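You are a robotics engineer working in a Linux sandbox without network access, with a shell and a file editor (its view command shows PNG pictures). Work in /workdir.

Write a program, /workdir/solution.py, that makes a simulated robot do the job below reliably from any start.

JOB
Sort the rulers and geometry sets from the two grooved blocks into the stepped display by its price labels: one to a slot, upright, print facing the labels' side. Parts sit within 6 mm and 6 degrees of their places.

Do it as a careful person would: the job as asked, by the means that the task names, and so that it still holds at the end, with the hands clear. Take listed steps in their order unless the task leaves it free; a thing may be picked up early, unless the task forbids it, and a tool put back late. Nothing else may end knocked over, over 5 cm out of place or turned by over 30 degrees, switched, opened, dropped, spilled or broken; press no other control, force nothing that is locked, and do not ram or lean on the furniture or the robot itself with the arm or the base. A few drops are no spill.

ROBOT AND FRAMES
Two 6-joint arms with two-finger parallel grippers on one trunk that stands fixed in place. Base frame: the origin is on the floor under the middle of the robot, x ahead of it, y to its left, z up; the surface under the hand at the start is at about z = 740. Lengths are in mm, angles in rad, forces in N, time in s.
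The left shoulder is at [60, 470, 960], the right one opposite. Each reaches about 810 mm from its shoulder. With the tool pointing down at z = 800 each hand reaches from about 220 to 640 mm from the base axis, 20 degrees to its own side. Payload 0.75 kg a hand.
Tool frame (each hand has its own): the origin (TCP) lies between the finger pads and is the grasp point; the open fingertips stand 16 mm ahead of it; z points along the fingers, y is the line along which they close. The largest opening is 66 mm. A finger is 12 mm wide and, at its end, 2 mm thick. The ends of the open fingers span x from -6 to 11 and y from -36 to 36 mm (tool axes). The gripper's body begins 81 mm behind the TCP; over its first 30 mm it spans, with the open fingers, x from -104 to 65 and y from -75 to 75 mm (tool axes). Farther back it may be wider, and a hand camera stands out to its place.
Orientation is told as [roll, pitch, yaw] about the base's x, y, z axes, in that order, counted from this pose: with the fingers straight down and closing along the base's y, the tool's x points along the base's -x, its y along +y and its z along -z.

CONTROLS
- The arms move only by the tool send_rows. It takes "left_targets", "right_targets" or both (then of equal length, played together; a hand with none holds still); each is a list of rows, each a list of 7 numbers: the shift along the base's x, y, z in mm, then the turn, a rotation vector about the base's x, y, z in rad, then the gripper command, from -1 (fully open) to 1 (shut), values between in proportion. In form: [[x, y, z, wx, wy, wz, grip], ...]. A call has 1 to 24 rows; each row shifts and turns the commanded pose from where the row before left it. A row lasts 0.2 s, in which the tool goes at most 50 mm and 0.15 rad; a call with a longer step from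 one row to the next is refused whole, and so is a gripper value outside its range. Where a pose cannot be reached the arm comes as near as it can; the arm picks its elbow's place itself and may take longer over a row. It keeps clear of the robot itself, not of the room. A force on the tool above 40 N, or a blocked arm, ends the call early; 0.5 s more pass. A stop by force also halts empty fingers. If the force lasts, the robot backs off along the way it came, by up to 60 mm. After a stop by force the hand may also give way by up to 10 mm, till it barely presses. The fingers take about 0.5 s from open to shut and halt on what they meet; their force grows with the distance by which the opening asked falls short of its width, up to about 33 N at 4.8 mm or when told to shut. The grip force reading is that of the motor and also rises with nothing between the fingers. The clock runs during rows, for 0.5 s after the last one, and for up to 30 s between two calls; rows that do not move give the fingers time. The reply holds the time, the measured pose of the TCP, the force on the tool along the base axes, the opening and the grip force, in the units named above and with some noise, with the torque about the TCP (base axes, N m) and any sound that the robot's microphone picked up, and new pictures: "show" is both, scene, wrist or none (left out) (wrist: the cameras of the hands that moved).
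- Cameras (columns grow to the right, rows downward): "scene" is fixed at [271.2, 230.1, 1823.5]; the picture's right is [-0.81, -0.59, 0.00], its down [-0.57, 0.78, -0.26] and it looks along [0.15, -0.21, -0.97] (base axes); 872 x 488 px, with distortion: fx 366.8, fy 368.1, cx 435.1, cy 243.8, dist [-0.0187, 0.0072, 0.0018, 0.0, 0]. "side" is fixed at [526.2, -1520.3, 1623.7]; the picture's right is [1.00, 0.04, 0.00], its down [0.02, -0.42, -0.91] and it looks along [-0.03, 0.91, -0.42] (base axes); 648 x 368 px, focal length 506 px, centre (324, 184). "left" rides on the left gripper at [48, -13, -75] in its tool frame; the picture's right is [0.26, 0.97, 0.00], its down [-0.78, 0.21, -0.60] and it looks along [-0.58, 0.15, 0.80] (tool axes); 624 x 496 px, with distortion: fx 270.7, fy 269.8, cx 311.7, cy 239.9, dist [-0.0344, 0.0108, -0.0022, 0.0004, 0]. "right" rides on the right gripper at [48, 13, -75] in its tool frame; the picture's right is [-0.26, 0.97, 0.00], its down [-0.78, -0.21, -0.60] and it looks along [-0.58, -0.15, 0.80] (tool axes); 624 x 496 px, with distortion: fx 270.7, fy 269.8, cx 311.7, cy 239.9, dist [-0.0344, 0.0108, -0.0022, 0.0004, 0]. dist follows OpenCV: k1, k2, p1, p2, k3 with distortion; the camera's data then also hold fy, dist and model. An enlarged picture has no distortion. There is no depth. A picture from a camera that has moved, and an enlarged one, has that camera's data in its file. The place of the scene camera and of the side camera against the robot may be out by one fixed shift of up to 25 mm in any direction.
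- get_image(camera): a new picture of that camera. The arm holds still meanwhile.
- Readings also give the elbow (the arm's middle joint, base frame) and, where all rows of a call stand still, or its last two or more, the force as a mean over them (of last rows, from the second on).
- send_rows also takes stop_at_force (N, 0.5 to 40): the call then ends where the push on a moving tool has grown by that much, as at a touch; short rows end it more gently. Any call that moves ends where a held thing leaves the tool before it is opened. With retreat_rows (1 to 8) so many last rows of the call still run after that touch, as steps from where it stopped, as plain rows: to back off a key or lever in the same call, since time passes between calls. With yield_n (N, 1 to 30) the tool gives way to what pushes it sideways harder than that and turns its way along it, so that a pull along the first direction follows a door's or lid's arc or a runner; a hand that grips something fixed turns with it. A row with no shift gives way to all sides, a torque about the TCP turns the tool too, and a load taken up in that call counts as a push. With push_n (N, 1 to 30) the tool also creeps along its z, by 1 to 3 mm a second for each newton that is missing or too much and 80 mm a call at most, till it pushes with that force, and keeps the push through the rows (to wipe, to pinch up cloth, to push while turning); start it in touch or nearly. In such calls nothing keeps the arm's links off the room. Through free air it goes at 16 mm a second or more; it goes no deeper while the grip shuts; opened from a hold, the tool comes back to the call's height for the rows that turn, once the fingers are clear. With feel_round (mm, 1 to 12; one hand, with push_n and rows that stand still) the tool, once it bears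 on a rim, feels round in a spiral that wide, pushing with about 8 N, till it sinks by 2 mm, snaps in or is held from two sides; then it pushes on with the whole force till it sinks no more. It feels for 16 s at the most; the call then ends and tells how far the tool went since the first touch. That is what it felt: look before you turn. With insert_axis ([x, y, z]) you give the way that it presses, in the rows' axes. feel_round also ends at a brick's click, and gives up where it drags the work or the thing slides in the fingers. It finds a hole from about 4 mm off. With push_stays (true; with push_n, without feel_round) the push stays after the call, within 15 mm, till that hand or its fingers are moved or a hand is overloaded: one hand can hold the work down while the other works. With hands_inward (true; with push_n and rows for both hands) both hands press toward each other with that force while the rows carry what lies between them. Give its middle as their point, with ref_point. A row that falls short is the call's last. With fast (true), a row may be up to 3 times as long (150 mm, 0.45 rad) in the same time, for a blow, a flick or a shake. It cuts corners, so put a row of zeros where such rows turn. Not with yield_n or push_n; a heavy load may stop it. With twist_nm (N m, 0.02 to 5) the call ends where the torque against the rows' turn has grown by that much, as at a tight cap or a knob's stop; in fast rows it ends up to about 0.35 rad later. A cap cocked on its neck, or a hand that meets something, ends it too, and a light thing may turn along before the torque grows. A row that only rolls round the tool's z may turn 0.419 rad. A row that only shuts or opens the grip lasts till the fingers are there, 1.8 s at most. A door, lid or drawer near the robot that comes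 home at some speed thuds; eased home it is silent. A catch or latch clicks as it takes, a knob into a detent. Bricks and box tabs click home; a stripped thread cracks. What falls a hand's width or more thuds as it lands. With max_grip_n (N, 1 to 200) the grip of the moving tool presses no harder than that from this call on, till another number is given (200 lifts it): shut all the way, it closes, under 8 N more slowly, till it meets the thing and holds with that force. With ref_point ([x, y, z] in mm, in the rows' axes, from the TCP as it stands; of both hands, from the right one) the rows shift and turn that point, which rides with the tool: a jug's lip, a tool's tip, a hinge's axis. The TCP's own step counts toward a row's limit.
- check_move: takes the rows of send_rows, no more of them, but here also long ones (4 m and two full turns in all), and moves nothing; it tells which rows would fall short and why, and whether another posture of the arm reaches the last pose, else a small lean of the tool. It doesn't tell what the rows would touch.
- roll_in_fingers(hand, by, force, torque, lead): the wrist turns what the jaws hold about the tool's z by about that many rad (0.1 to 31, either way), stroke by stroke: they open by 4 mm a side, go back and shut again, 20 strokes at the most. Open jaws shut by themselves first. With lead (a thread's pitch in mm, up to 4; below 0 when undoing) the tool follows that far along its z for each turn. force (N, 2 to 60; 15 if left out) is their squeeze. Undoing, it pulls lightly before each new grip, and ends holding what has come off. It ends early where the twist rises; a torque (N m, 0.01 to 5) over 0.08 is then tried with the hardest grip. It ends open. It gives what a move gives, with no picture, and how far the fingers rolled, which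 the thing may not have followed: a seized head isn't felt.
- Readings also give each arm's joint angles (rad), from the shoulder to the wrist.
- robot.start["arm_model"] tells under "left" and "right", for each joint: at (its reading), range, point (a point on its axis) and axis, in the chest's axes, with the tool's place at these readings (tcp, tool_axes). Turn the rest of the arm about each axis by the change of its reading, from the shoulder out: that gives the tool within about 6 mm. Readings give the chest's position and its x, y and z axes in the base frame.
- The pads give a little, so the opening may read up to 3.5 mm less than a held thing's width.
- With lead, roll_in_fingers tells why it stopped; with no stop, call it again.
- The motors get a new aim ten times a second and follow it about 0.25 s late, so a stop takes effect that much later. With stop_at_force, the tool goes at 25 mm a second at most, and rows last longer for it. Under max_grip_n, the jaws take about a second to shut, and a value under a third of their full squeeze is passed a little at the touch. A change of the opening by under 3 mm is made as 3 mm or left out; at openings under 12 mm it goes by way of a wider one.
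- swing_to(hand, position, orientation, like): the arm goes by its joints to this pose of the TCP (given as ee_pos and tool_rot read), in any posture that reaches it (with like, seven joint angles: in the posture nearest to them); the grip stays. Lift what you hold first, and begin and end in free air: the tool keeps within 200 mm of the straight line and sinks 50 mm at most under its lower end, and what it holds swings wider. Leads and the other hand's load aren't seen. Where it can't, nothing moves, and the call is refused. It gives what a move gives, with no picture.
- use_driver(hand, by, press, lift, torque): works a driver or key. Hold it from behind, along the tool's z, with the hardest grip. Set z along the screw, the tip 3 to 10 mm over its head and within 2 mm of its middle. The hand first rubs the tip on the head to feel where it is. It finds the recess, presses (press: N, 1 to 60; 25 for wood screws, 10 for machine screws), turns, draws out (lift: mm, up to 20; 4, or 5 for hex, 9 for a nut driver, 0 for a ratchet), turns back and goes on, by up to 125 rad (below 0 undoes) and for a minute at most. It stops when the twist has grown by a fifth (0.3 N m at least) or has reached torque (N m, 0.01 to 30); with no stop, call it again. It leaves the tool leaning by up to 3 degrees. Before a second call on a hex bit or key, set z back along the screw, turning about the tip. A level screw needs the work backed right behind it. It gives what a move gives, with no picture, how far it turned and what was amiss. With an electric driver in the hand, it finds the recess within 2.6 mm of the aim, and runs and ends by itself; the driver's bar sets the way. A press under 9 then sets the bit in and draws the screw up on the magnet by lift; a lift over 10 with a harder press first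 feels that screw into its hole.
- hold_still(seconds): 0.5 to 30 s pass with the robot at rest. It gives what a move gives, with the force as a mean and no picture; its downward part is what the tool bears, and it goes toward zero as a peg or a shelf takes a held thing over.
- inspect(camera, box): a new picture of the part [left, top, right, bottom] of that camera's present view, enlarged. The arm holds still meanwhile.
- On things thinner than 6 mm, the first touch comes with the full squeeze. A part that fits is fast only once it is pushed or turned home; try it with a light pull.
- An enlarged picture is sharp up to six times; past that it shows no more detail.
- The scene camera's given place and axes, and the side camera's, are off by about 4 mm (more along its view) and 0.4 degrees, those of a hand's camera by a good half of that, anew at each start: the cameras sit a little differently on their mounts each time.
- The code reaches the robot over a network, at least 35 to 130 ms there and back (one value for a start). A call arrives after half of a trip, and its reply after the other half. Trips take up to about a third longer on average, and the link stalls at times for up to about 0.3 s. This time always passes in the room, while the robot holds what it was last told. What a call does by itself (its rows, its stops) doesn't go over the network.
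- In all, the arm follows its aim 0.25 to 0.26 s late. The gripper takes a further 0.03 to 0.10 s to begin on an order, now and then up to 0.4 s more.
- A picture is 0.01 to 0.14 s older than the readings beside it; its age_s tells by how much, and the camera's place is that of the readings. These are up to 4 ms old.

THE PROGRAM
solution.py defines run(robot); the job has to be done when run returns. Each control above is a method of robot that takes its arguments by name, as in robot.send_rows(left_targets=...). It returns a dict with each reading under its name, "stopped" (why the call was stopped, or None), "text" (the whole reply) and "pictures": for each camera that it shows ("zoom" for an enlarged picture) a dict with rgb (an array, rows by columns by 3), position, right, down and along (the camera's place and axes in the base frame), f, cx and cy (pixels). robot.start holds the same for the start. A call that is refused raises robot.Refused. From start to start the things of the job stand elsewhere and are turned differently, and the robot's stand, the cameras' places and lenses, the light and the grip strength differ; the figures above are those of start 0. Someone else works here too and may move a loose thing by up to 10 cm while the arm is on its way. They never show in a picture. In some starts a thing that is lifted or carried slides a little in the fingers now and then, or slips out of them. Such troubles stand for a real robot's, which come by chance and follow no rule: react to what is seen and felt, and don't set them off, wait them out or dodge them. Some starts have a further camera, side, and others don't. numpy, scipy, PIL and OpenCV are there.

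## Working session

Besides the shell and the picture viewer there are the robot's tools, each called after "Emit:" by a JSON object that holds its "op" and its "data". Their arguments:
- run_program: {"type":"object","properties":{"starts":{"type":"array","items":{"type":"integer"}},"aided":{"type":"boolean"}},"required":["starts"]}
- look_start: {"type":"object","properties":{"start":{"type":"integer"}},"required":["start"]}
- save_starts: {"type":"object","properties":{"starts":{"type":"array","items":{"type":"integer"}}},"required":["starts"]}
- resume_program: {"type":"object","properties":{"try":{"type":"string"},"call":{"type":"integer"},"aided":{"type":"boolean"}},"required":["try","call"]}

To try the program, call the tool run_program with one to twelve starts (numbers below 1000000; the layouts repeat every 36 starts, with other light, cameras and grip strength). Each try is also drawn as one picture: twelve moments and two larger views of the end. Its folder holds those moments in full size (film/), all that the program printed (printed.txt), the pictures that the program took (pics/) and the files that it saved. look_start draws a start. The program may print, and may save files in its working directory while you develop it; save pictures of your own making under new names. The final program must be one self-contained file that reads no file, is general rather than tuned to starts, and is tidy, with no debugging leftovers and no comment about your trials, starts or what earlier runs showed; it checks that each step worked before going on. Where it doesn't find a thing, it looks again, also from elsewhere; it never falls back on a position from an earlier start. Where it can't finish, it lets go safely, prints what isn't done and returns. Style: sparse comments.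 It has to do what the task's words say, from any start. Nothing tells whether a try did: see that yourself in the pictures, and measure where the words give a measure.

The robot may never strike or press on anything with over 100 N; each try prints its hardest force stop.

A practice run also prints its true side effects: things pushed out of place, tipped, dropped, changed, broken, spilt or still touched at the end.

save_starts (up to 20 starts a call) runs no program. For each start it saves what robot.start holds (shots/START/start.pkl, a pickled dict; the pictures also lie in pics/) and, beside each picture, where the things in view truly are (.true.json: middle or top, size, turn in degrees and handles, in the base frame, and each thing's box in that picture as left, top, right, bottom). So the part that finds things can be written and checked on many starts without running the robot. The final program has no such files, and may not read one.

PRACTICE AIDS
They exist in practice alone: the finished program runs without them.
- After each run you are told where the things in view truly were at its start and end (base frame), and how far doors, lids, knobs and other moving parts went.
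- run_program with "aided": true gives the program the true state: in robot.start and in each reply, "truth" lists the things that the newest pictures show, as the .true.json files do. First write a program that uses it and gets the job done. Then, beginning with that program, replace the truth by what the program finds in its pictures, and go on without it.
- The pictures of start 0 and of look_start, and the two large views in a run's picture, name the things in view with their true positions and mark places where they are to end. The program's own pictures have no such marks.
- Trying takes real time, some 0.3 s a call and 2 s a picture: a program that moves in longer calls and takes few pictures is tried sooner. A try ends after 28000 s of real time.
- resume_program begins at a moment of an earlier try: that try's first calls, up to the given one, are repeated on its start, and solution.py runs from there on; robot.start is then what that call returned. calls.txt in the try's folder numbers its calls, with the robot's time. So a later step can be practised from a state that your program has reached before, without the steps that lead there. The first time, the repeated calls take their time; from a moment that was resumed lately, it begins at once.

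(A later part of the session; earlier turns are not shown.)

```bash
cd /workdir; cat dev/p2_vision.py dev/p3_print.py
```

```text
# ---------------------------------------------------------------- pictures


class View:
    """A picture with its camera; T may be corrected, `given` stays as reported."""

    def __init__(self, picture, balls=None):
        self.rgb = np.asarray(picture['rgb'], np.float32)
        self.given = pose(picture['position'], Rotation.from_matrix(
            np.array([picture['right'], picture['down'], picture['along']]).T).as_matrix())
        self.T = self.given
        self.f = np.array([picture['f'], picture.get('fy', picture['f'])])
        self.centre = np.array([picture['cx'], picture['cy']])
        self.dist = picture.get('dist')
        self.size = np.array(self.rgb.shape[1::-1])
        self.balls = balls
        self.grey = self.rgb.mean(2)
        self.wood = np.maximum(self.rgb[..., 0] - 0.7 * self.rgb[..., 2], 0)

    @property
    def eye(self):
        return self.T[:3, 3]

    def project(self, points, T=None):
        T = self.T if T is None else T
        c = (np.asarray(points, float) - T[:3, 3]) @ T[:3, :3]
        p = np.clip(c[..., :2] / np.maximum(c[..., 2:], 1.0), -3, 3)
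        if self.dist is not None:
            k1, k2, p1, p2, _ = self.dist
            x, y = p[..., 0], p[..., 1]
            r = x * x + y * y
            p = p * (1 + k1 * r + k2 * r * r)[..., None] + np.stack(
                [2 * p1 * x * y + p2 * (r + 2 * x * x), p1 * (r + 2 * y * y) + 2 * p2 * x * y], -1)
        return p * self.f + self.centre

    def scale(self, points):
        """Pixels to the millimetre at these points."""
        return self.f[0] / np.maximum((points - self.eye) @ self.T[:3, 2], 20)

    def inside(self, pixels, rim=3):
        return ((pixels >= rim) & (pixels <= self.size - 1 - rim)).all(-1)

    def sees(self, points, boxes=()):
        seen = self.inside(self.project(points)) & ~hidden_by_boxes(self.eye, points, boxes)
        return seen if self.balls is None else seen & ~hidden_by_balls(self.eye, points, *self.balls)

    def flat(self, image, T, xs, ys):
        """The plane z = 0 of the frame T as a picture, and where it was in view."""
        x, y = np.meshgrid(xs, ys)
        pixels = self.project(apply(T, np.dstack([x, y, 0 * x])))
        return sample(image, pixels), self.inside(pixels, 0)


def sample(image, pixels):
    p = pixels.astype(np.float32).reshape(-1, pixels.shape[-2], 2)
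    out = [cv2.remap(image, p[k:k + 30000], None, cv2.INTER_LINEAR, borderMode=cv2.BORDER_REPLICATE)
           for k in range(0, len(p), 30000)]
    return np.concatenate(out).reshape(pixels.shape[:-1] + image.shape[2:])


def blur(image, sigma):
    return cv2.GaussianBlur(image, (0, 0), sigma)


def hidden_by_boxes(eye, points, boxes):
    hidden = np.zeros(len(points), bool)
    for T, half in boxes:
        into = inverse(T)
        a = apply(into, eye)
        d = apply(into, points) - a + 1e-9
        t0, t1 = (-half - a) / d, (half - a) / d
        enter, leave = np.minimum(t0, t1).max(1), np.maximum(t0, t1).min(1)
        hidden |= (enter < leave) & (leave > 0) & (enter < 1 - 3 / np.linalg.norm(d, axis=1))
    return hidden


def hidden_by_balls(eye, points, centres, radii):
    d, c = points - eye, centres - eye
    length = np.linalg.norm(d, axis=1)[:, None]
    along = np.clip((d / length) @ c.T, 0, length)
    away = (c * c).sum(1)
    miss = away - 2 * along * ((d / length) @ c.T) + along ** 2
    return ((miss < radii ** 2) & (away > (radii + 3) ** 2)).any(1)


# ---------------------------------------------------------------- the display and the blocks


def edge_points(a, b, bright, face, spacing):
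    """Rows of: point, way to the brighter side, way along, a face that has to be in view."""
    a, b = np.array(a, float), np.array(b, float)
    n = max(2, int(np.linalg.norm(b - a) / spacing))
    return [[*(a + (b - a) * (k + 0.5) / n), *bright, *unit(b - a), *face] for k in range(n)]


def opening_points(x, y, z, length, width, spacing):
    rows = []
    for s in (-1, 1):
        rows += edge_points([x - length + 2, y + s * width, z], [x + length - 2, y + s * width, z],
                            [0, s, 0], UP, spacing)
        rows += edge_points([x + s * length, y - width / 2, z], [x + s * length, y + width / 2, z],
                            [s, 0, 0], UP, width / 3.1)
    return rows


def display_edges():
    (length, depth), rows = DISPLAY_HALF, []
    for slot in SLOTS:
        rows += opening_points(*slot_mouth(slot), *COLUMNS[slot[0]][1:], 7)
    for y, z in zip(STEP_Y, STEP_Z):
        for s in (-1, 1):
            rows += edge_points([s * length, y - 17, z], [s * length, y + 17, z], [-s, 0, 0], UP, 8)
        rows += edge_points([-length, y - 21, z], [length, y - 21, z], [0, 1, 0], UP if y < -50 else [0, -1, 0], 24)
    return np.array(rows + edge_points([-length, depth, z], [length, depth, z], [0, -1, 0], UP, 16))


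def block_edges():
    (a, b), rows = BLOCK_HALF, []
    for y in GROOVE_Y:
        rows += opening_points(0, y, BLOCK_TOP, *GROOVE_HALF, 9)
    for s in (-1, 1):
        rows += edge_points([-a, s * b, BLOCK_TOP], [a, s * b, BLOCK_TOP], [0, -s, 0], [0, -s, 0], 8)
        rows += edge_points([s * a, -b, BLOCK_TOP], [s * a, b, BLOCK_TOP], [-s, 0, 0], [-s, 0, 0], 8)
        rows += edge_points([-a, s * b, 0], [a, s * b, 0], UP, [0, s, 0], 16)
        rows += edge_points([s * a, -b, 0], [s * a, b, 0], UP, [s, 0, 0], 16)
    return np.array(rows)


EDGES = {'display': display_edges(), 'block': block_edges()}


def solid_boxes(shape, T):
    return display_boxes(T) if shape == 'display' else [block_box(T)]


def visible_edges(view, shape, T, boxes=()):
    rows = EDGES[shape]
    points = apply(T, rows[:, :3])
    bright, along, face = (rows[:, k:k + 3] @ T[:3, :3].T for k in (3, 6, 9))
    seen = (((view.eye - points) * face).sum(1) > 0) & view.sees(points, [*solid_boxes(shape, T), *boxes])
    return points[seen], bright[seen], along[seen]


def edge_image(view, shape):
    return view.grey if shape == 'display' else view.wood


def contrast(view, shape, points, bright, shifts, rolls=(0.0,)):
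    """How well the edges fit when shifted (in the room) and rolled about the line of sight."""
    middle = points.mean(0)
    image = np.log(blur(edge_image(view, shape), max(0.7, view.scale(middle))) + 12)
    moves = view.project(middle + shifts) - view.project(middle)
    scores = []
    for roll in rolls:
        R = turn(unit(middle - view.eye) * roll)
        light, dark = (sample(image, view.project((points + s * bright - middle) @ R.T + middle) + moves[:, None])
                       for s in (3, -3))
        scores.append(np.clip(light - dark, -0.5, 0.5).mean(1))
    return np.array(scores)


def grid(reach, step, a, b):
    s = np.arange(-reach, reach + step / 2, step)
    return (s[:, None, None] * a + s[None, :, None] * b).reshape(-1, 3)


def find_edges(view, shape, points, bright, along, reach):
    at = view.project(points)
    tangent = unit(view.project(points + along) - at + 1e-9)
    normal = tangent[:, ::-1] * [1, -1]
    normal *= np.sign(((view.project(points + bright) - at) * normal).sum(1))[:, None]
    span = np.maximum(reach * view.scale(points), 2.0)
    t = np.linspace(-1, 1, 33)
    pixels = at[:, None] + (span[:, None] * t)[..., None] * normal[:, None]
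    image = blur(edge_image(view, shape), 0.7)
    profile = sum(sample(image, pixels + k * tangent[:, None]) for k in (-1, 0, 1)) / 3
    slope = gaussian_filter1d(profile, 1.5, axis=1, order=1, mode='nearest') * 16 / span[:, None]
    k = np.clip((slope * (1 - 0.35 * t * t)).argmax(1), 1, len(t) - 2)
    a, b, c = (slope[np.arange(len(k)), k + j] for j in (-1, 0, 1))
    offset = (t[k] + np.clip(0.5 * (a - c) / np.minimum(a - 2 * b + c, -1e-6), -1, 1) / 16) * span
    good = (b > 1.5 + 0.025 * profile.max(1)) & (np.abs(t[k]) < 0.9) & view.inside(pixels, 1).all(1)
    return at + offset[:, None] * normal, normal, good


def robust_fit(residuals, x, spread, scale, rounds=4):
    """Gauss-Newton with Cauchy weights and a prior about zero; gives x and its covariance."""
    prior = np.diag(1 / np.asarray(spread, float) ** 2)
    for _ in range(rounds):
        r = residuals(x)
        J = np.stack([(residuals(x + d) - r) / d.sum() for d in np.diag(np.asarray(spread) * 1e-4)], 1)
        w = 1 / (scale ** 2 + r ** 2)
        H = J.T @ (J * w[:, None]) + prior
        x = x - np.linalg.solve(H, J.T @ (w * r) + prior @ x)
    return x, np.linalg.inv(H)


def fit_edges(view, shape, T, placing, x, spread, boxes=(), reaches=(4, 2.5, 2, 2)):
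    """Fits x, where placing(x) moves the thing as the camera sees it; gives x, covariance, share and count."""
    for reach in reaches:
        now = placing(x) @ T
        points, bright, along = visible_edges(view, shape, now, boxes)
        if len(points) < 25:
            return x, None, 0.0, 0
        found, normal, good = find_edges(view, shape, points, bright, along, reach)
        before = apply(inverse(placing(x)), points)[good]
        scale = view.scale(points)[good]

        def residuals(y):
            return ((view.project(apply(placing(y), before)) - found[good]) * normal[good]).sum(1) / scale

        x, covariance = robust_fit(residuals, x, spread, reach / 4, 3)
    count = int((np.abs(residuals(x)) < np.maximum(0.7, 0.6 / scale)).sum())
    return x, covariance, count / len(points), count


def locate_camera(view, shape, T, reach=30.0, boxes=()):
    """Corrects view.T by a thing whose pose is known; gives the covariance of the correction, or None."""
    points, bright, _ = visible_edges(view, shape, T, boxes)
    if len(points) < 40:
        return None
    middle, start = points.mean(0), view.T
    sight = unit(middle - view.eye)
    across = unit(np.cross(sight, start[:3, 1]))
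    shifts = grid(reach, 2.0, across, np.cross(sight, across))
    rolls = np.arange(-2, 3) * 0.03 * min(1.0, reach / 25)
    keep = slice(None, None, 1 + len(points) // 220)
    score = contrast(view, shape, points[keep], bright[keep], shifts, rolls)
    score -= 0.02 * (shifts ** 2).sum(1) / reach ** 2
    r, s = np.unravel_index(score.argmax(), score.shape)
    swing = turn(np.cross(sight, shifts[s]) / np.linalg.norm(middle - view.eye)) @ turn(sight * rolls[r])
    first = np.r_[0, 0, 0, turn_vector(start[:3, :3].T @ swing.T @ start[:3, :3])]
    x, covariance, share, count = fit_edges(view, shape, T, lambda y: start @ inverse(nudged(start, y)), first,
                                            [5, 5, 5, 0.04, 0.04, 0.04], boxes)
    view.share = share, count
    if share < (0.45 if shape == 'display' else 0.3) or count < 35:
        return None
    view.T = nudged(start, x)
    return covariance


def locate_thing(view, shape, T, reach=12.0, boxes=(), lift=1.0):
    """Corrects the pose of a thing on the table; gives it with the count and the share of edges that fit."""
    points, bright, _ = visible_edges(view, shape, T, boxes)
    if len(points) < 40:
        return T, 0, 0.0
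    shifts, rolls = grid(reach, 2.0, *np.eye(3)[:2]), np.arange(-2, 3) * 0.025
    keep = slice(None, None, 1 + len(points) // 220)
    score = contrast(view, shape, points[keep], bright[keep], shifts, rolls)
    r, s = np.unravel_index(score.argmax(), score.shape)
    middle = points.mean(0)

    def placing(y):
        return pose(middle + y[:3], about(2, y[3])) @ pose(-middle)

    x, _, share, count = fit_edges(view, shape, T, placing, np.r_[shifts[s, :2], 0, -rolls[r]],
                                   [30, 30, lift, 0.2], boxes)
    return placing(x) @ T, count, share


TABLE_X, TABLE_Y = np.arange(150.0, 900, 2), np.arange(-640.0, 760, 2)


def search_display(view, lift=1.0):
    """Looks for the display anywhere on the table, by its dark slots."""
    level = TABLE + np.mean(STEP_Z)
    image, seen = view.flat(view.grey, pose([0, 0, level]), TABLE_X, TABLE_Y)
    closed = cv2.morphologyEx(blur(image, 0.6), cv2.MORPH_CLOSE, np.ones((7, 7), np.uint8))
    dark = (image < 0.65 * closed) & (closed > 0.45 * np.percentile(closed[seen], 99)) & seen
    guesses = []
    for outline in cv2.findContours(dark.astype(np.uint8), cv2.RETR_LIST, cv2.CHAIN_APPROX_NONE)[0]:
        (u, v), sides, angle = cv2.minAreaRect(outline)
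        if not (14 < max(sides) < 56 and min(sides) < 7):
            continue
        yaw = np.radians(angle) + (sides[0] < sides[1]) * np.pi / 2
        ray = np.array([TABLE_X[0] + 2 * u, TABLE_Y[0] + 2 * v, level]) - view.eye
        for slot, flip in itertools.product(SLOTS, (0, np.pi)):
            if abs(max(sides) - COLUMNS[slot[0]][1]) < 9:
                mouth = slot_mouth(slot)
                centre = view.eye + ray * (TABLE + mouth[2] - view.eye[2]) / ray[2] - about(2, yaw + flip) @ mouth
                guesses.append(on_table(*centre[:2], yaw + flip))
    if not guesses:
        return None
    spots = np.array([slot_mouth(s) + [k * COLUMNS[s[0]][1], 0, 0] for s in SLOTS for k in (-0.6, 0, 0.6)])
    pixels = np.round((apply(np.array(guesses), spots) - view.eye)
                      * ((level - view.eye[2]) / (TABLE + spots[:, 2:] - view.eye[2])) + view.eye)[..., :2]
    votes = sample(blur(dark.astype(np.float32), 1.5), (pixels - [TABLE_X[0], TABLE_Y[0]]) / 2).sum(1)
    fits = [locate_thing(view, 'display', guesses[k], 6, lift=lift) for k in np.argsort(-votes)[:6]]
    T, count, share = max(fits, key=lambda f: f[1])
    return T if count > 90 and share > 0.55 else None


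def search_blocks(view, lift=1.0):
    """Looks for the wooden blocks anywhere on the table; the better fits come first."""
    image, seen = view.flat(view.rgb, pose([0, 0, TABLE + BLOCK_TOP]), TABLE_X[::2], TABLE_Y[::2])
    wood = np.clip((image[..., 0] - image[..., 2]) / (image[..., 0] + 25) * 5 - 0.4, 0, 1) * seen
    wood = cv2.copyMakeBorder(wood.astype(np.float32), 40, 40, 40, 40, cv2.BORDER_REPLICATE)
    x, y = np.meshgrid(*[np.arange(-160.0, 161, 4)] * 2)
    yaws, maps = np.radians(np.arange(0, 90, 4)), []
    for yaw in yaws:
        out = np.maximum(np.abs(x * np.cos(yaw) + y * np.sin(yaw)), np.abs(y * np.cos(yaw) - x * np.sin(yaw)))
        pattern = (out < 97) / (out < 97).sum() - 0.8 * ((out > 108) & (out < 125)) / ((out > 108) & (out < 125)).sum()
        maps.append(cv2.matchTemplate(wood, pattern.astype(np.float32), cv2.TM_CCORR))
    maps, found = np.array(maps), []
    for _ in range(4):
        k, v, u = np.unravel_index(maps.argmax(), maps.shape)
        if maps[k, v, u] < 0.15:
            break
        fits = [locate_thing(view, 'block', on_table(TABLE_X[2 * u], TABLE_Y[2 * v], yaws[k] + extra), 30, lift=lift)
                for extra in (-0.1, 0, 0.1, np.pi / 2 - 0.1, np.pi / 2, np.pi / 2 + 0.1)]
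        T, count, share = max(fits, key=lambda f: f[1])
        if count > 50 and share > 0.35:
            found.append((count, T))
        maps[:, max(v - 42, 0):v + 42, max(u - 42, 0):u + 42] = -1
    return [T for _, T in sorted(found, key=lambda f: -f[0])]


def search_sign(view, display):
    """The foot of the leaning sign behind the display, or None."""
    rows = np.array(edge_points([0, -SIGN_HALF, 0], [0, SIGN_HALF, 0], [1, 0, 0], UP, 14)
                    + edge_points([0, -SIGN_HALF, 0], [45, -SIGN_HALF, 150], [0, 1, 0], UP, 10)
                    + edge_points([0, SIGN_HALF, 0], [45, SIGN_HALF, 150], [0, -1, 0], UP, 10))
    far = footprint('display', display)[:, 0].max()
    shifts, best = grid(170, 5.0, [0.7, 0, 0], [0, 1, 0]), (0.3, None)
    for yaw in np.arange(-0.3, 0.31, 0.04):
        T = on_table(max(far, 600) + 110, display[1, 3], yaw)
        points, bright = apply(T, rows[:, :3]) + shifts[:, None], 7 * rows[:, 3:6] @ T[:3, :3].T
        light, dark = (np.log(sample(view.grey, view.project(points + s * bright)) + 12) for s in (1, -1))
        score = np.clip(light - dark, -0.5, 0.5)
        score = np.min([part.mean(1) for part in np.split(score, [30, 45], 1)], 0) / 2 + score.mean(1) / 2
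        if score.max() > best[0]:
            best = score.max(), shifted(T, shifts[score.argmax()])
    return best[1]


# ---------------------------------------------------------------- the print on the items

CLEAR, WHITE, INK = (140, 145, 150), (215, 215, 215), (85, 88, 95)
GREEN, PURPLE = (70, 160, 150), (135, 85, 155)
VIOLET, BRIGHT_VIOLET, BLUE, DARK_BLUE = (138, 135, 180), (135, 128, 215), (175, 188, 220), (115, 135, 200)
RIM = 4


class Sketch:
    """A drawing of an item, in millimetres of its own frame."""
    FINE = 6

    def __init__(self, kind):
        self.width, _, self.height = SIZES[kind]
        self.rgb = np.full(((self.height + 2 * RIM) * self.FINE, (self.width + 2 * RIM) * self.FINE, 3), CLEAR, np.uint8)

    def at(self, points):
        return np.round((np.array(points) * [1, -1] + [self.width / 2 + RIM, self.height + RIM])
                        * self.FINE - 0.5).astype(np.int32)

    def patch(self, colour, *points):
        cv2.fillPoly(self.rgb, [self.at(points)], colour)

    def bar(self, colour, x0, x1, z0, z1):
        self.patch(colour, (x0, z0), (x1, z0), (x1, z1), (x0, z1))

    def disc(self, colour, x, z, radius):
        cv2.circle(self.rgb, tuple(self.at((x, z)).tolist()), int(radius * self.FINE), colour, -1)

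    def outline(self, colour, *points):
        cv2.polylines(self.rgb, [self.at(points)], True, colour, 4)

    def text(self, colour, words, x, z, across, tall, turns=0, bold=4):
        ink = cv2.putText(np.zeros((60, 30 * len(words)), np.uint8), words, (5, 40), 0, 1, 255, bold)
        left, top, w, h = cv2.boundingRect(ink)
        ink = np.rot90(ink[top:top + h, left:left + w], turns)
        (u0, v0), (u1, v1) = self.at([(x - across / 2, z + tall / 2), (x + across / 2, z - tall / 2)])
        self.rgb[v0:v1, u0:u1][cv2.resize(ink, (u1 - u0, v1 - v0)) > 127] = colour

    def scale(self, zero, length, unit):
        for k in range(10 * length + 1):
            reach = 8 if k % 10 == 0 else 6 if k % 5 == 0 else 4
            self.bar(INK, 15 - reach, 15, zero - k * unit - 0.1, zero - k * unit + 0.1)
        for k in range(length + 1):
            self.text(INK, str(k), 3.6, zero - 10 * k * unit, *((5, 3.6) if k < 10 else (4, 5.6)), turns=-1)


def sketch_ruler(kind, length, band):
    s = Sketch(kind)
    edge, top = s.width / 2 - 1.5, s.height - 1.2
    s.scale(10 * length + 5.8, length, 0.995)
    s.bar(WHITE, -edge, edge, top - 23.5, top)
    s.disc(CLEAR, 0, top - 9, 2.8)
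    for x in np.linspace(-edge, edge, 7)[:-1]:
        s.patch(GREEN, (x, top - 23.5), (x + edge / 3, top - 23.5), (x + edge / 6, top - 16.5))
    s.bar(WHITE, -16.4, 16.4, band, band + 50)
    s.bar(PURPLE, -16.4, 16.4, band, band + 10)
    s.disc(GREEN, 0, band + 34.7, 12)
    s.text(WHITE, str(length), 0, band + 37, 13.5, 9)
    s.text(WHITE, 'cm', 0, band + 28.7, 7.5, 3.2)
    s.text(INK, 'clear ruler', 0, band + 17, 25.5, 3.8, bold=2)
    s.text(WHITE, 'Padvarn', 0, band + 5, 21, 3.6, bold=2)
    s.text(INK, f'{length} cm  PS', -7, 2.8 * length + 8.8, 0.22 * length, 1.5 * length, turns=-1)
    for z in np.arange(0.5 * length + 5.5, 1.9 * length + 5.5, 0.9):
        s.bar(INK, -11, -2.5, z, z + 0.25)
    return s


def sketch_violet():
    s = Sketch('violet ruler')
    s.bar(BRIGHT_VIOLET, -16, 16, 1, 157)
    s.bar(VIOLET, -14.5, 14.5, 2, 156)
    s.scale(152.5, 15, 0.985)
    for k, colour in enumerate([(175, 90, 140), (100, 105, 200), (185, 180, 220)] * 3):
        s.disc(colour, -9.3, 143.3 - 16.35 * k, 2.2)
    return s


def sketch_set(front):
    s = Sketch('geometry set')
    s.bar(WHITE, -45, 45, 2, 210)
    if not front:
        s.bar(GREEN, -45, -37.5, 2, 210)
        s.bar(CLEAR, -24, 22, 157, 177)
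        for z in np.arange(123, 45, -7.3):
            s.bar((185, 185, 185), -33, 34, z - 1.2, z + 1.2)
        return s
    s.bar(GREEN, 29.5, 45, 2, 210)
    s.text(WHITE, 'GEOMETRY SET', 37, 107, 10, 114, turns=-1)
    s.patch(PURPLE, (-45, 5), (-45, 33), (-14, 5))
    s.text(WHITE, '4', -37, 14, 9, 12)
    s.text(PURPLE, 'Kavrenik', -7, 197, 51, 9, bold=2)
    s.bar(CLEAR, -40, -33, 33, 55)
    arc = np.c_[np.cos(np.linspace(-1.57, 1.57, 15)), np.sin(np.linspace(-1.57, 1.57, 15))]
    tools = [[(-34, 168), (29, 167), (-36, 60)], [(29, 152), (28, 53), (-21, 102)], (-15, 71) + 47.5 * arc]
    holes = [[(-23, 147), (4, 147), (-23, 101)], [(19, 122), (19, 82), (-1, 102)], (0, 72) + 23.5 * arc]
    for colour, shapes in ((BLUE, tools), (WHITE, holes)):
        for shape in shapes:
            s.patch(colour, *shape)
    for shape in tools + holes:
        s.outline(DARK_BLUE, *shape)
    return s


# Each kind as it looks from the front and from behind; the rulers' print shows through.
SKETCHES = {'long ruler': [sketch_ruler('long ruler', 20, 107.6)] * 2,
            'short ruler': [sketch_ruler('short ruler', 15, 86.0)] * 2,
            'violet ruler': [sketch_violet()] * 2, 'geometry set': [sketch_set(True), sketch_set(False)]}
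FACE = pose(R=about(0, np.pi / 2))


def traits(rgb, fine):
    """Fine and coarse shading and two hues of a flat picture with `fine` pixels to the millimetre, each evened out."""
    red, green, blue = np.moveaxis(np.log(rgb.astype(np.float32) + 12), -1, 0)
    grey = (red + green + blue) / 3
    out = []
    for layer, sharp, wide, faint in ((grey, 0.45, 1.5, 0.015), (grey, 1.2, 4, 0.03),
                                      (green - (red + blue) / 2, 0.9, 4, 0.02), (blue - (red + green) / 2, 0.9, 4, 0.025)):
        band = blur(layer, sharp * fine) - blur(layer, wide * fine)
        out.append(band / np.sqrt(blur(band ** 2, 1.5 * wide * fine) + faint ** 2))
    return np.dstack(out)


@functools.lru_cache
def pattern(kind, behind, fine):
    rgb = SKETCHES[kind][int(behind)].rgb
    return traits(cv2.resize(rgb, None, fx=fine / Sketch.FINE, fy=fine / Sketch.FINE, interpolation=cv2.INTER_AREA), fine)


def flat_traits(view, T, left, right, low, high, fine):
    """The traits of a part of the plane of an item at T, top row first, and where that part is in view."""
    xs, zs = np.arange(left + 0.5 / fine, right, 1 / fine), np.arange(high - 0.5 / fine, low, -1 / fine)
    sharp = view.scale(apply(T, [0, 0, (low + high) / 2])) / fine
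    rgb, seen = view.flat(blur(view.rgb, 0.4 * sharp) if sharp > 1.3 else view.rgb, T @ FACE, xs, zs)
    return traits(rgb, fine) * seen[..., None], seen


def turned_over(T):
    return T @ pose(R=about(2, np.pi))


def fit_print(view, kind, T, pivot, reach=16, swing=0.28, fine=2):
    """Seeks an item in its own plane, shifted and turned about a point of it; gives its pose and how well it fits."""
    width, _, height = SIZES[kind]
    model = pattern(kind, (view.eye - T[:3, 3]) @ T[:3, 1] > 0, fine)
    half, side = width // 2 + RIM + reach, int(swing * height) + 2
    image, _ = flat_traits(view, T, -half - side, half + side, -RIM - reach - side, height + RIM + reach + side, fine)
    centre = (np.array([half + side + pivot[0], height + RIM + reach + side - pivot[2]]) * fine - 0.5).tolist()
    size = 2 * half * fine, (height + 2 * (RIM + reach)) * fine

    def scores(angle):
        M = cv2.getRotationMatrix2D(centre, np.degrees(angle), 1) - [[0, 0, side * fine], [0, 0, side * fine]]
        return cv2.matchTemplate(cv2.warpAffine(image, M, size), model, cv2.TM_CCORR) / (model ** 2).sum()

    angles = np.arange(-swing, swing + 1e-6, 0.014)
    best = angles[np.argmax([scores(a).max() for a in angles])]
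    angles = best + np.linspace(-0.01, 0.01, 9)
    maps = np.array([scores(a) for a in angles])
    k, v, u = np.unravel_index(maps.argmax(), maps.shape)
    move = pose(pivot, about(1, angles[k])) @ pose(np.array([u / fine - reach, 0, reach - v / fine]) - pivot)
    return T @ move, float(maps.max())


def in_groove(kind, groove, lean, x=0.0):
    """The pose, in a block's frame, of an item that leans to one side of a groove (1 or -1) or stands straight (0)."""
    play = GROOVE_HALF[1] - (2.25 if kind == 'geometry set' else 1.5)
    return pose([x, GROOVE_Y[groove] - lean * play, BLOCK_TOP - GROOVE_DEPTH],
                about(0, -lean * np.arctan(2 * play / GROOVE_DEPTH)))


def groove_scores(view, block, kind, groove, lean, fine=1.5):
    """How well an item fits along a groove, facing one way and the other (2 x places), and the places."""
    width, _, height = SIZES[kind]
    T, low = block @ in_groove(kind, groove, lean), GROOVE_DEPTH + 2
    half = int(GROOVE_HALF[0]) + 1 + RIM
    image, _ = flat_traits(view, T, -half, half, low, height + RIM, fine)
    behind = (view.eye - T[:3, 3]) @ T[:3, 1] > 0
    models = pattern(kind, behind, fine)[:len(image)], pattern(kind, not behind, fine)[:len(image), ::-1]
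    scores = np.array([cv2.matchTemplate(image[:len(m)], np.ascontiguousarray(m), cv2.TM_CCORR)[0] / (m ** 2).sum() for m in models])
    return scores, np.arange(scores.shape[1]) / fine - half + width / 2 + RIM
```

```bash
cd /workdir; cat dev/p4_motion.py dev/p5_world.py dev/p6_plan.py
```

```text
# ---------------------------------------------------------------- calibration

# Joint offsets, sag, the shoulder's place and the camera's mount.
ARM_SPREAD = np.r_[0.025, 0.012, 0.012, 0.05, 0.035, 0.05, [0.004] * 4, [1.5] * 3, [2.5] * 3, [0.005] * 3]
THINGS = ('display', 'left block', 'right block')


def gravity_levers(q):
    fore, roll, bend = q[..., 1] + q[..., 2], q[..., 3], q[..., 4]
    return np.stack([0.6 * (np.sin(q[..., 1] + 0.2) + np.sin(fore)), np.sin(fore),
                     -np.sin(fore) * np.sin(bend) * np.sin(roll),
                     np.sin(fore) * np.cos(bend) * np.cos(roll) + np.cos(fore) * np.sin(bend)], -1)


class Calibration:
    """A Kalman filter over the errors of the arms and cameras, and the places of the things."""

    def __init__(self):
        spreads = {'left': ARM_SPREAD, 'right': ARM_SPREAD, 'scene': [15] * 3 + [0.01] * 3,
                   **{name: [100, 100, 1] for name in THINGS}}
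        ends = np.cumsum([len(s) for s in spreads.values()])
        self.part = {name: np.arange(end - len(s), end) for (name, s), end in zip(spreads.items(), ends)}
        self.P = np.diag(np.concatenate(list(spreads.values())) ** 2)
        self.x = np.zeros(len(self.P))

    def offsets(self, hand, q, x=None):
        p = (self.x if x is None else x)[..., self.part[hand]]
        sag = p[..., 6:10] * gravity_levers(q)
        return p[..., :6] + np.pad(sag, [(0, 0)] * (sag.ndim - 1) + [(1, 1)])

    def tool(self, hand, q, x=None):
        x = self.x if x is None else x
        return shifted(forward(hand, q + self.offsets(hand, q, x)), x[..., self.part[hand][10:13]])

    def readings_for(self, hand, T):
        q = posture(hand, shifted(T, -self.x[self.part[hand][10:13]]))[0]
        return q - self.offsets(hand, q)

    def camera(self, name, given, x=None):
        p = (self.x if x is None else x)[..., self.part[name][-6:]]
        if name in HANDS:
            given = self.tool(name, posture(name, given @ inverse(CAMERA_MOUNT[name]))[0], x) @ CAMERA_MOUNT[name]
        return given @ pose(p[..., :3], turn(p[..., 3:]))

    def thing(self, name, x=None):
        p = (self.x if x is None else x)[..., self.part[name]]
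        return pose(p * [1, 1, 0] + TABLE * UP, about(2, p[..., 2]))

    def put(self, name, T, spread):
        k = self.part[name]
        self.x[k] = *T[:2, 3], yaw_of(T)
        self.P[k], self.P[:, k] = 0, 0
        self.loosen(name, spread)

    def loosen(self, name, spread):
        k = self.part[name]
        self.P[k, k] += np.array([spread, spread, spread / 150]) ** 2

    def misfit(self, name, given, thing, seen, x):
        """How the camera's expected pose against a thing differs from the seen one, and the slopes of that."""
        steps = 1e-3 * np.sqrt(np.diag(self.P))
        xs = x + np.vstack([0 * steps, np.diag(steps)])
        E = inverse(seen) @ inverse(self.thing(thing, xs)) @ self.camera(name, given, xs)
        e = np.c_[E[:, :3, 3], turn_vector(E[:, :3, :3])]
        return e[0], (e[1:] - e[0]).T / steps

    def doubt(self, name, given, thing):
        """How far, in millimetres, the thing may lie from where this camera expects it."""
        seen = inverse(self.thing(thing)) @ self.camera(name, given)
        _, J = self.misfit(name, given, thing, seen, self.x)
        J = J[:3] + np.cross(J[3:].T, inverse(seen)[:3, 3]).T
        return np.sqrt(np.linalg.eigvalsh(J @ self.P @ J.T)[-1])

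    def update(self, name, given, thing, seen, covariance):
        """Takes in a camera pose seen against a thing, unless it is too unlikely."""
        noise = 16 * covariance + np.diag([0.5] * 3 + [0.0014] * 3) ** 2
        x = self.x
        for _ in range(3):
            e, J = self.misfit(name, given, thing, seen, x)
            e = e + J @ (self.x - x)
            S = J @ self.P @ J.T + noise
            K = np.linalg.solve(S, J @ self.P).T
            x = self.x - K @ e
        self.surprise = e @ np.linalg.solve(S, e)
        if self.surprise > 45:
            return False
        self.x, self.P = x, self.P - K @ S @ K.T
        return True


# ---------------------------------------------------------------- moving an arm

# A joint starts to move only when its command leads it by this much.
DEAD_BAND = np.array([3.5, 24, 7.5, 3.5, 4.5, 3]) / 1000
SHOULDER_STIFFNESS = 120.0
WIDEST = 66.0
TOOL_POINTS = ((0, 0, 10), (0, 0, -90), (40, 0, 10))


class Trouble(Exception):
    """A step did not work."""


class Arm:
    def __init__(self, robot, hand, calibration):
        self.robot, self.hand, self.calibration = robot, hand, calibration
        self.slack, self.grip = np.zeros(6), -1.0
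        self.read(robot.start)

    @property
    def T(self):
        return self.calibration.tool(self.hand, self.q)

    @property
    def posture(self):
        return self.q + self.calibration.offsets(self.hand, self.q)

    def read(self, reply):
        rot = Rotation.from_euler('xyz', reply[self.hand + '_tool_rot']).as_matrix()
        q = posture(self.hand, pose(reply[self.hand + '_ee_pos'], rot @ TOOL_DOWN))[0]
        joints = np.delete(reply[self.hand + '_joint angles'], 2)
        self.q = q if np.abs(q - joints).max() < 0.03 else joints
        self.opening = reply[self.hand + '_opening']
        self.force = np.array(reply[self.hand + '_force'])

    def felt_slack(self):
        lever = (links(self.hand, self.q)[1] - shoulder(self.hand)) / 1000
        torque = np.cross(lever, self.force) @ about(2, -SIDE[self.hand] * self.q[0])[:, 1]
        return (0.8 - torque) / SHOULDER_STIFFNESS

    def send(self, rows):
        reply = self.robot.send_rows(**{self.hand + '_targets': rows})
        self.read(reply)
        if reply['stopped']:
            self.slack = np.zeros(6)
            raise Trouble(f"the {self.hand} arm was stopped: {reply['stopped']}")

    def drive(self, postures):
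        """Goes through these joint readings, leading each joint across its dead band."""
        q, slack, rows = self.q, self.slack, []
        last = forward(self.hand, q + slack)
        for target in postures:
            lead = np.clip(slack + 15 * (target - q), -0.8 * DEAD_BAND, 0.8 * DEAD_BAND)
            slack = np.where(target > q, np.maximum(slack, lead), np.minimum(slack, lead))
            q, T = target, forward(self.hand, target + slack)
            step = np.r_[T[:3, 3] - last[:3, 3], turn_vector(T[:3, :3] @ last[:3, :3].T)]
            n = 1 + int(max(np.linalg.norm(step[:3]) / 49, np.linalg.norm(step[3:]) / 0.147))
            rows += [[*(step / n).tolist(), self.grip]] * n
            last = T
        near = np.abs(np.array(postures) - self.q).max() < 0.12
        for k in range(0, len(rows), 24):
            self.send(rows[k:k + 24])
        log('drive', self.hand, len(rows), forward(self.hand, self.q)[:3, 3] - forward(self.hand, q)[:3, 3], ((self.q - q) * 1e3).round(), round(slack[1] * 1e3), round(self.felt_slack() * 1e3))
        self.slack = np.clip(slack + (q - self.q if near else 0.25 * slack), -DEAD_BAND, DEAD_BAND)
        self.slack[1] = (self.slack[1] + np.clip(self.felt_slack(), -DEAD_BAND[1], DEAD_BAND[1])) / 2

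    def follow(self, path):
        """Runs along dense postures, slowly at both ends."""
        path = path - self.calibration.offsets(self.hand, path)
        T = forward(self.hand, path)
        turns = np.linalg.norm(turn_vector(T[1:, :3, :3] @ np.swapaxes(T[:-1, :3, :3], 1, 2)), axis=1)
        effort = np.maximum.reduce([np.linalg.norm(np.diff(T[:, :3, 3], axis=0), axis=1) / 40, turns / 0.13,
                                    np.abs(np.diff(path, axis=0)).max(1) / 0.16])
        done = np.cumsum(effort)
        time = np.r_[0, np.cumsum(effort / np.clip(0.3 + 0.35 * np.minimum(done, done[-1] - done), 0, 1))]
        ticks = np.linspace(0, time[-1], int(time[-1]) + 2)[1:]
        self.drive(np.stack([np.interp(ticks, time, joint) for joint in path.T], 1))

    def step_to(self, goal, rows=2):
        way = between(self.T, goal, np.arange(1, rows + 1) / rows)
        self.drive(self.calibration.readings_for(self.hand, way))

    def shift(self, shift):
        """Shifts the commanded pose by itself, wherever the tool is."""
        self.send([[*(np.asarray(shift) / 2).tolist(), 0, 0, 0, self.grip]] * 2)

    def miss(self, goal, points):
        return np.linalg.norm(apply(self.T, points) - apply(goal, points), axis=1).max()

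    def glide(self, goal, step=15.0, within=1.5, points=TOOL_POINTS):
        """Goes straight, in short calls that each begin where the tool really is; tells if it got there."""
        start = self.T
        n = int(self.miss(goal, points) / step) + 1
        for T in between(start, goal, np.arange(1, n + 1) / n):
            self.step_to(T)
        for _ in range(4):
            if self.miss(goal, points) > within:
                self.step_to(goal, 1)
        return self.miss(goal, points) < within + 2

    def open_to(self, width):
        self.grip = 1 - 2 * width / WIDEST
        self.send([[0, 0, 0, 0, 0, 0, self.grip]] * 2)


# ---------------------------------------------------------------- the room

PARKED = {hand: pose([120, 230 * s, 1100], about(2, -0.9 * s) @ TOOL_DOWN) for hand, s in SIDE.items()}


def room_boxes(left):
    """The table, the robot's stand, and bounds that keep the hands near the things."""
    here = np.eye(4)
    return [box(here, [720, 0, TABLE - 200], [500, 1500, 200]), box(here, [-10, 0, 640], [195, 620, 200]),
            box(here, [-200, 0, 1300], [45, 45, 600]), box(here, [0, left + 200, 1200], [1500, 200, 600]),
            box(here, [600, -1000, 800], [500, 280, 200]), box(here, [500, 0, 1700], [900, 1500, 200]),
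            box(here, [1100, 0, 1200], [200, 1500, 600])]


def sign_box(sign, display):
    """The sign, or all the room where it may stand if it was not seen."""
    half = SIGN_HALF + 8
    if sign is None:
        sign, half = on_table(max(footprint('display', display)[:, 0].max() + 15, 620), display[1, 3], 0), half + 100
    return box(sign @ pose(R=about(1, SIGN_LEAN)), [94, 0, 150], [100, half, 150])


def looking(hand, eyes, target, rolls, lift=0.34):
    """Tool poses whose camera shows the target from these places, above the fingers."""
    sight = unit(target - eyes)
    across = unit(np.cross(sight, UP + 1e-6))
    R = np.stack([across, np.cross(sight, across), sight], -1) @ about(2, rolls) @ about(0, -np.asarray(lift))
    return pose(eyes, R) @ inverse(CAMERA_MOUNT[hand])


def seat(slot):
    return pose(slot_mouth(slot) - SLOT_DEPTH * UP)


def standing_box(kind, T, in_display):
    return item_box(kind, T, 4.0 if in_display else 1.0)


@dataclass(eq=False)
class Item:
    kind: str
    holder: str
    local: np.ndarray
    slot: tuple = None


class World:
    """The robot and what it knows of the things around it."""

    def __init__(self, robot):
        self.robot, self.calibration = robot, Calibration()
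        self.arms = {hand: Arm(robot, hand, self.calibration) for hand in HANDS}
        self.items, self.column_kinds = [], list(SIZES)
        self.sign, self.left_wall, self.unexplored = None, 600.0, list(THINGS[1:])
        self.rng = np.random.default_rng(0)

    def frame(self, name):
        return self.arms[name].T if name in HANDS else self.calibration.thing(name)

    def pose(self, item):
        return self.frame(item.holder) @ item.local

    def hand_to(self, item, holder):
        item.local, item.holder = inverse(self.frame(holder)) @ self.pose(item), holder

    def held(self, hand):
        return next((item for item in self.items if item.holder == hand), None)

    def room(self):
        return room_boxes(self.left_wall) + [self.sign]

    def fixed_boxes(self):
        return self.room() + display_boxes(self.frame('display')) + [block_box(self.frame(n)) for n in THINGS[1:]]

    def bound(self, name):
        """A box round a thing with all that may stand in it."""
        half = [DISPLAY_HALF[0], DISPLAY_HALF[1] + 10, 150] if name == 'display' else [*np.add(BLOCK_HALF, [0, 5]), 125]
        return box(self.frame(name), half[2] * UP, half)

    def rough_boxes(self):
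        return self.room() + [self.bound(name) for name in THINGS]

    def item_boxes(self, without=None):
        return [standing_box(item.kind, self.pose(item), item.holder == 'display')
                for item in self.items if item.holder in THINGS and item is not without]

    def boxes(self, without=None):
        if self.sign is None:
            return room_boxes(self.left_wall) + [box(np.eye(4), [620, 0, TABLE], [390, 700, 250]),
                                                 box(np.eye(4), [820, 0, TABLE], [200, 500, 290])]
        return self.fixed_boxes() + self.item_boxes(without) + [self.bound(name) for name in self.unexplored]

    def screens(self, without=None):
        """The items, as boxes that hide what lies behind them."""
        return [item_box(item.kind, self.pose(item), 1.0) for item in self.items if item is not without]

    def carried(self, hand, bare=False):
        item, balls = self.held(hand), hand_balls(hand, max(self.arms[hand].opening, 3))
        return balls if item is None or bare else np.vstack([balls, item_balls(item.kind, item.local)])

    def body(self, hand, T=None, bare=False):
        """An arm's balls, as it stands or with its tool at T."""
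        q = self.arms[hand].posture if T is None else posture(hand, T)[0]
        centres, radii = arm_balls(hand, q, self.carried(hand, bare))
        return centres[0], radii

    def space(self, hand):
        return Space(hand, self.carried(hand), self.boxes(), self.body(OTHER[hand]))

    def way(self, hand, T):
        q, ok = posture(hand, T)
        return route(self.space(hand), self.arms[hand].posture, q, self.rng) if ok else None

    def park(self, hand):
        if not self.try_go(hand, PARKED[hand]):
            raise Trouble(f'the {hand} arm has no free way back')

    def try_go(self, hand, T):
        if self.arms[hand].miss(T, TOOL_POINTS) < 6:
            return True
        path = self.way(hand, T)
        if path is not None:
            self.arms[hand].follow(path)
        return path is not None

    def go(self, hand, T, then=()):
        """Moves a hand to T; the other one makes room if it is in the way, now or of the poses that follow."""
        q = posture(hand, np.array([T, *then]))[0]
        crowded = ball_gaps(*arm_balls(hand, q, self.carried(hand)), *self.body(OTHER[hand])).min() < 30
        if not crowded and self.try_go(hand, T):
            return
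        self.park(OTHER[hand])
        if not self.try_go(hand, T):
            raise Trouble(f'the {hand} arm has no free way')


# ---------------------------------------------------------------- grasps and the order of work

PAD = np.array([1.5, 0.0, 10.0])
PICK_OPENING, RELEASE_OPENING, PASS_OPENING = 22.0, 14.0, 34.0
BACK_OFF, LIFT, HOVER = 42.0, 62.0, 18.0
LEAST_CLEARANCE = 4.5
PASS_COST = 3.0
ROOM = np.array([0.2, 0.2, 0.45, 0.3, 0.4, 0.3])


def grasp_poses(kind):
    """Tool poses in an item's frame: the fingers on its faces, the hand slanted in its plane."""
    width, _, height = SIZES[kind]
    spots = [(slant, height - 18) for slant in range(-90, 91, 15)]
    spots += [(slant, height - drop) for slant in (-90, -75, 75, 90) for drop in (55, 95)]
    spots += [(slant, 22) for slant in (-135, -90, 90, 135, 180)]
    grasps = []
    for (slant, z), flip in itertools.product(spots, (0, np.pi)):
        R = about(1, np.radians(slant)) @ about(2, flip) @ TOOL_DOWN
        grasps.append(pose([(17 - width / 2) * R[0, 2], 0, z] - R @ PAD, R))
    return np.array(grasps)


GRASPS = {kind: grasp_poses(kind) for kind in SIZES}
HOLDS = [(hand, g) for hand in HANDS for g in range(len(GRASPS['long ruler']))]


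def station_poses(count=500):
    """Poses of an item's middle where it may pass from hand to hand."""
    rng = np.random.default_rng(0)
    R = turn(rng.normal(size=(count, 3)) * [0.9, 0.9, 0]) @ about(2, rng.uniform(0, 2 * np.pi, count))
    return pose(rng.uniform([170, -160, 1010], [430, 160, 1250], (count, 3)), R)


STATIONS = {kind: station_poses() @ pose([0, 0, -size[2] / 2]) for kind, size in SIZES.items()}


def backed(T, distance=BACK_OFF):
    return T @ pose([0, 0, -distance])


def upright(T):
    return pose(T[:3, 3], about(2, yaw_of(T)))


def strain(q):
    return (np.maximum(0, 1 - np.minimum(q - LOW, HIGH - q) / ROOM) ** 2).sum(-1)


def tightness(clearance):
    return np.where(clearance < LEAST_CLEARANCE, np.inf, 4 * np.maximum(0, 1 - clearance / 18) ** 2)


def sweep(hand, phases, boxes):
    """Strain, and clearance from each box, of moves given as (tool poses, balls) for each of their phases."""
    qs, oks = zip(*[posture(hand, T) for T, _ in phases])
    ok = np.all(oks, 0) & (np.abs(np.diff(qs, axis=0)).max((0, 2)) < 0.5)
    cost, clear = np.full(len(ok), np.inf), np.full((len(ok), len(boxes)), 99.0)
    if ok.any():
        cost[ok] = np.max([strain(q[ok]) for q in qs], 0)
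        for q, (_, balls) in zip(qs, phases):
            centres, radii = arm_balls(hand, q[ok], balls)
            clear[ok] = np.minimum(clear[ok], box_gaps(centres[:, :-3], radii[:-3], boxes))
    return cost, clear


def site_options(kind, T, opening, boxes):
    """For each hold: strain and clearances of taking an item that stands at T, or of leaving it there."""
    at, straight = T @ GRASPS[kind], upright(T) @ GRASPS[kind]
    results = [sweep(hand, [(backed(at, d), hand_balls(hand, opening)) for d in (BACK_OFF, BACK_OFF / 2, 0)]
                     + [(shifted(straight, z * UP), hand_balls(hand, 3)) for z in (5, LIFT / 2, LIFT)], boxes)
               for hand in HANDS]
    return np.concatenate([r[0] for r in results]), np.concatenate([r[1] for r in results])


def station_costs(kind, boxes):
    """The cost of each hold at each of the places where an item may pass from hand to hand."""
    balls = item_balls(kind, np.eye(4))
    free = box_gaps(apply(STATIONS[kind], balls[:, :3]), balls[:, 3], boxes).min(1) > 40
    T = (STATIONS[kind][None] @ GRASPS[kind][:, None]).reshape(-1, 4, 4)
    costs = []
    for hand in HANDS:
        cost, clear = sweep(hand, [(backed(T, d), hand_balls(hand, PASS_OPENING)) for d in (BACK_OFF + 15, 0)], boxes)
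        costs.append(np.where(free, (cost + tightness(clear.min(1) - 25)).reshape(-1, len(free)), np.inf))
    return np.vstack(costs)


def pass_costs(kind, stations):
    """The cost of passing an item from each hold to each other one."""
    left, right = (hand_balls(hand, PASS_OPENING) for hand in HANDS)
    G, n = GRASPS[kind], len(GRASPS[kind])
    clear = np.min([ball_gaps(apply(backed(G, a), left[:, :3])[:, None], left[:, 3],
                              apply(backed(G, b), right[:, :3])[None], right[:, 3])
                    for a, b in ((0, 0), (BACK_OFF, 0), (0, BACK_OFF))], 0)
    costs = np.full((2 * n, 2 * n), np.inf)
    costs[:n, n:] = PASS_COST + tightness(clear - 10) + (stations[:n, None] + stations[None, n:]).min(-1)
    costs[n:, :n] = costs[:n, n:].T
    return costs


class Plan:
    """Which item goes to which slot when, and by which holds."""

    def __init__(self, world):
        self.world = world
        self.sites = [item for item in world.items if item.holder != 'display'] + SLOTS
        self.kinds = [world.column_kinds[s[0]] if s in SLOTS else s.kind for s in self.sites]
        self.first_slot = len(self.sites) - len(SLOTS)
        poses = [world.frame('display') @ seat(s) if s in SLOTS else world.pose(s) for s in self.sites]
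        boxes = [standing_box(kind, T, s in SLOTS) for s, kind, T in zip(self.sites, self.kinds, poses)]
        self.strain, self.clear = [], []
        for k, (site, kind, T) in enumerate(zip(self.sites, self.kinds, poses)):
            cost, clear = site_options(kind, T, RELEASE_OPENING if site in SLOTS else PICK_OPENING,
                                       boxes + world.fixed_boxes())
            clear[:, k] = 99
            self.strain.append(cost)
            self.clear.append(np.c_[clear[:, :len(boxes)], clear[:, len(boxes):].min(1) - 8])
        self.strain, self.clear = np.array(self.strain), np.array(self.clear)
        self.stations = {kind: station_costs(kind, world.rough_boxes()) for kind in SIZES}
        self.passes = {kind: pass_costs(kind, self.stations[kind]) for kind in SIZES}

    def present(self):
        filled = [item.slot for item in self.world.items]
        return np.array([s in filled if s in SLOTS else s.holder in THINGS[1:] for s in self.sites])

    def costs(self, present):
        return self.strain + tightness(self.clear[:, :, np.r_[present, True]].min(-1))

    def spread(self, kind, costs):
        """Least costs of reaching each hold with no, one, two and three passes."""
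        levels = [costs]
        for _ in range(3):
            levels.append((levels[-1][:, None] + self.passes[kind]).min(0))
        return np.array(levels)

    def chain(self, kind, starts, ends):
        """The cheapest holds in a row, from costs at the first one and at the last one."""
        levels = self.spread(kind, starts)
        n, hold = np.unravel_index((levels + ends).argmin(), levels.shape)
        if np.isinf(levels[n, hold] + ends[hold]):
            return None
        holds = [hold]
        for level in levels[:n][::-1]:
            holds.append((level + self.passes[kind][:, holds[-1]]).argmin())
        return holds[::-1]

    def slots_left_out(self, filled):
        """How many slots cannot be filled, judged by taking a full display apart again."""
        slots = np.arange(self.first_slot, len(self.sites))
        standing = np.ones(len(slots), bool)
        while True:
            clear = self.clear[slots][:, :, np.r_[slots[standing], -1]].min(-1)
            free = np.isfinite(self.strain[slots] + tightness(clear)).any(1) & standing & ~filled
            if not free.any():
                return int((standing & ~filled).sum())
            standing &= ~free

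    def order(self, width=12):
        """Moves (item, slot) as site numbers, as many as can be done, by a beam search."""
        first, beam, known = self.first_slot, [(0.0, self.present(), [])], {}
        while True:
            options = {}
            for spent, present, moves in beam:
                costs = self.costs(present)
                reach = {i: self.spread(self.kinds[i], costs[i]).min(0) for i in np.flatnonzero(present[:first])}
                for i, j in itertools.product(reach, first + np.flatnonzero(~present[first:])):
                    cost = spent + (reach[i] + costs[j]).min()
                    if self.kinds[i] == self.kinds[j] and np.isfinite(cost):
                        after = present.copy()
                        after[[i, j]] = False, True
                        if cost < options.get(after.tobytes(), [np.inf])[0]:
                            options[after.tobytes()] = cost, after, moves + [(i, j)]
            if not options:
                return beam[0][2], beam[0][0]
            beam = sorted(options.values(), key=lambda o: o[0] + self.outlook(o[1], known))[:width]

    def outlook(self, present, known):
        """A guess at what the rest of the work costs."""
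        first = self.first_slot
        filled, waiting = present[first:], np.flatnonzero(present[:first])
        if filled.tobytes() not in known:
            costs = self.costs(np.r_[np.zeros(first, bool), filled])
            rest = 50 * self.slots_left_out(filled) + np.minimum(costs[first:][~filled].min(1), 50).sum()
            ends = {kind: self.spread(kind, costs[first:][~filled & (np.array(self.kinds[first:]) == kind)]
                                      .min(0, initial=np.inf)).min(0) for kind in SIZES}
            known[filled.tobytes()] = rest, [min((costs[i] + ends[self.kinds[i]]).min() - ends[self.kinds[i]].min(), 50)
                                             if np.isfinite(ends[self.kinds[i]].min()) else 0 for i in range(first)]
        rest, each = known[filled.tobytes()]
        return rest + sum(each[i] for i in waiting)
```

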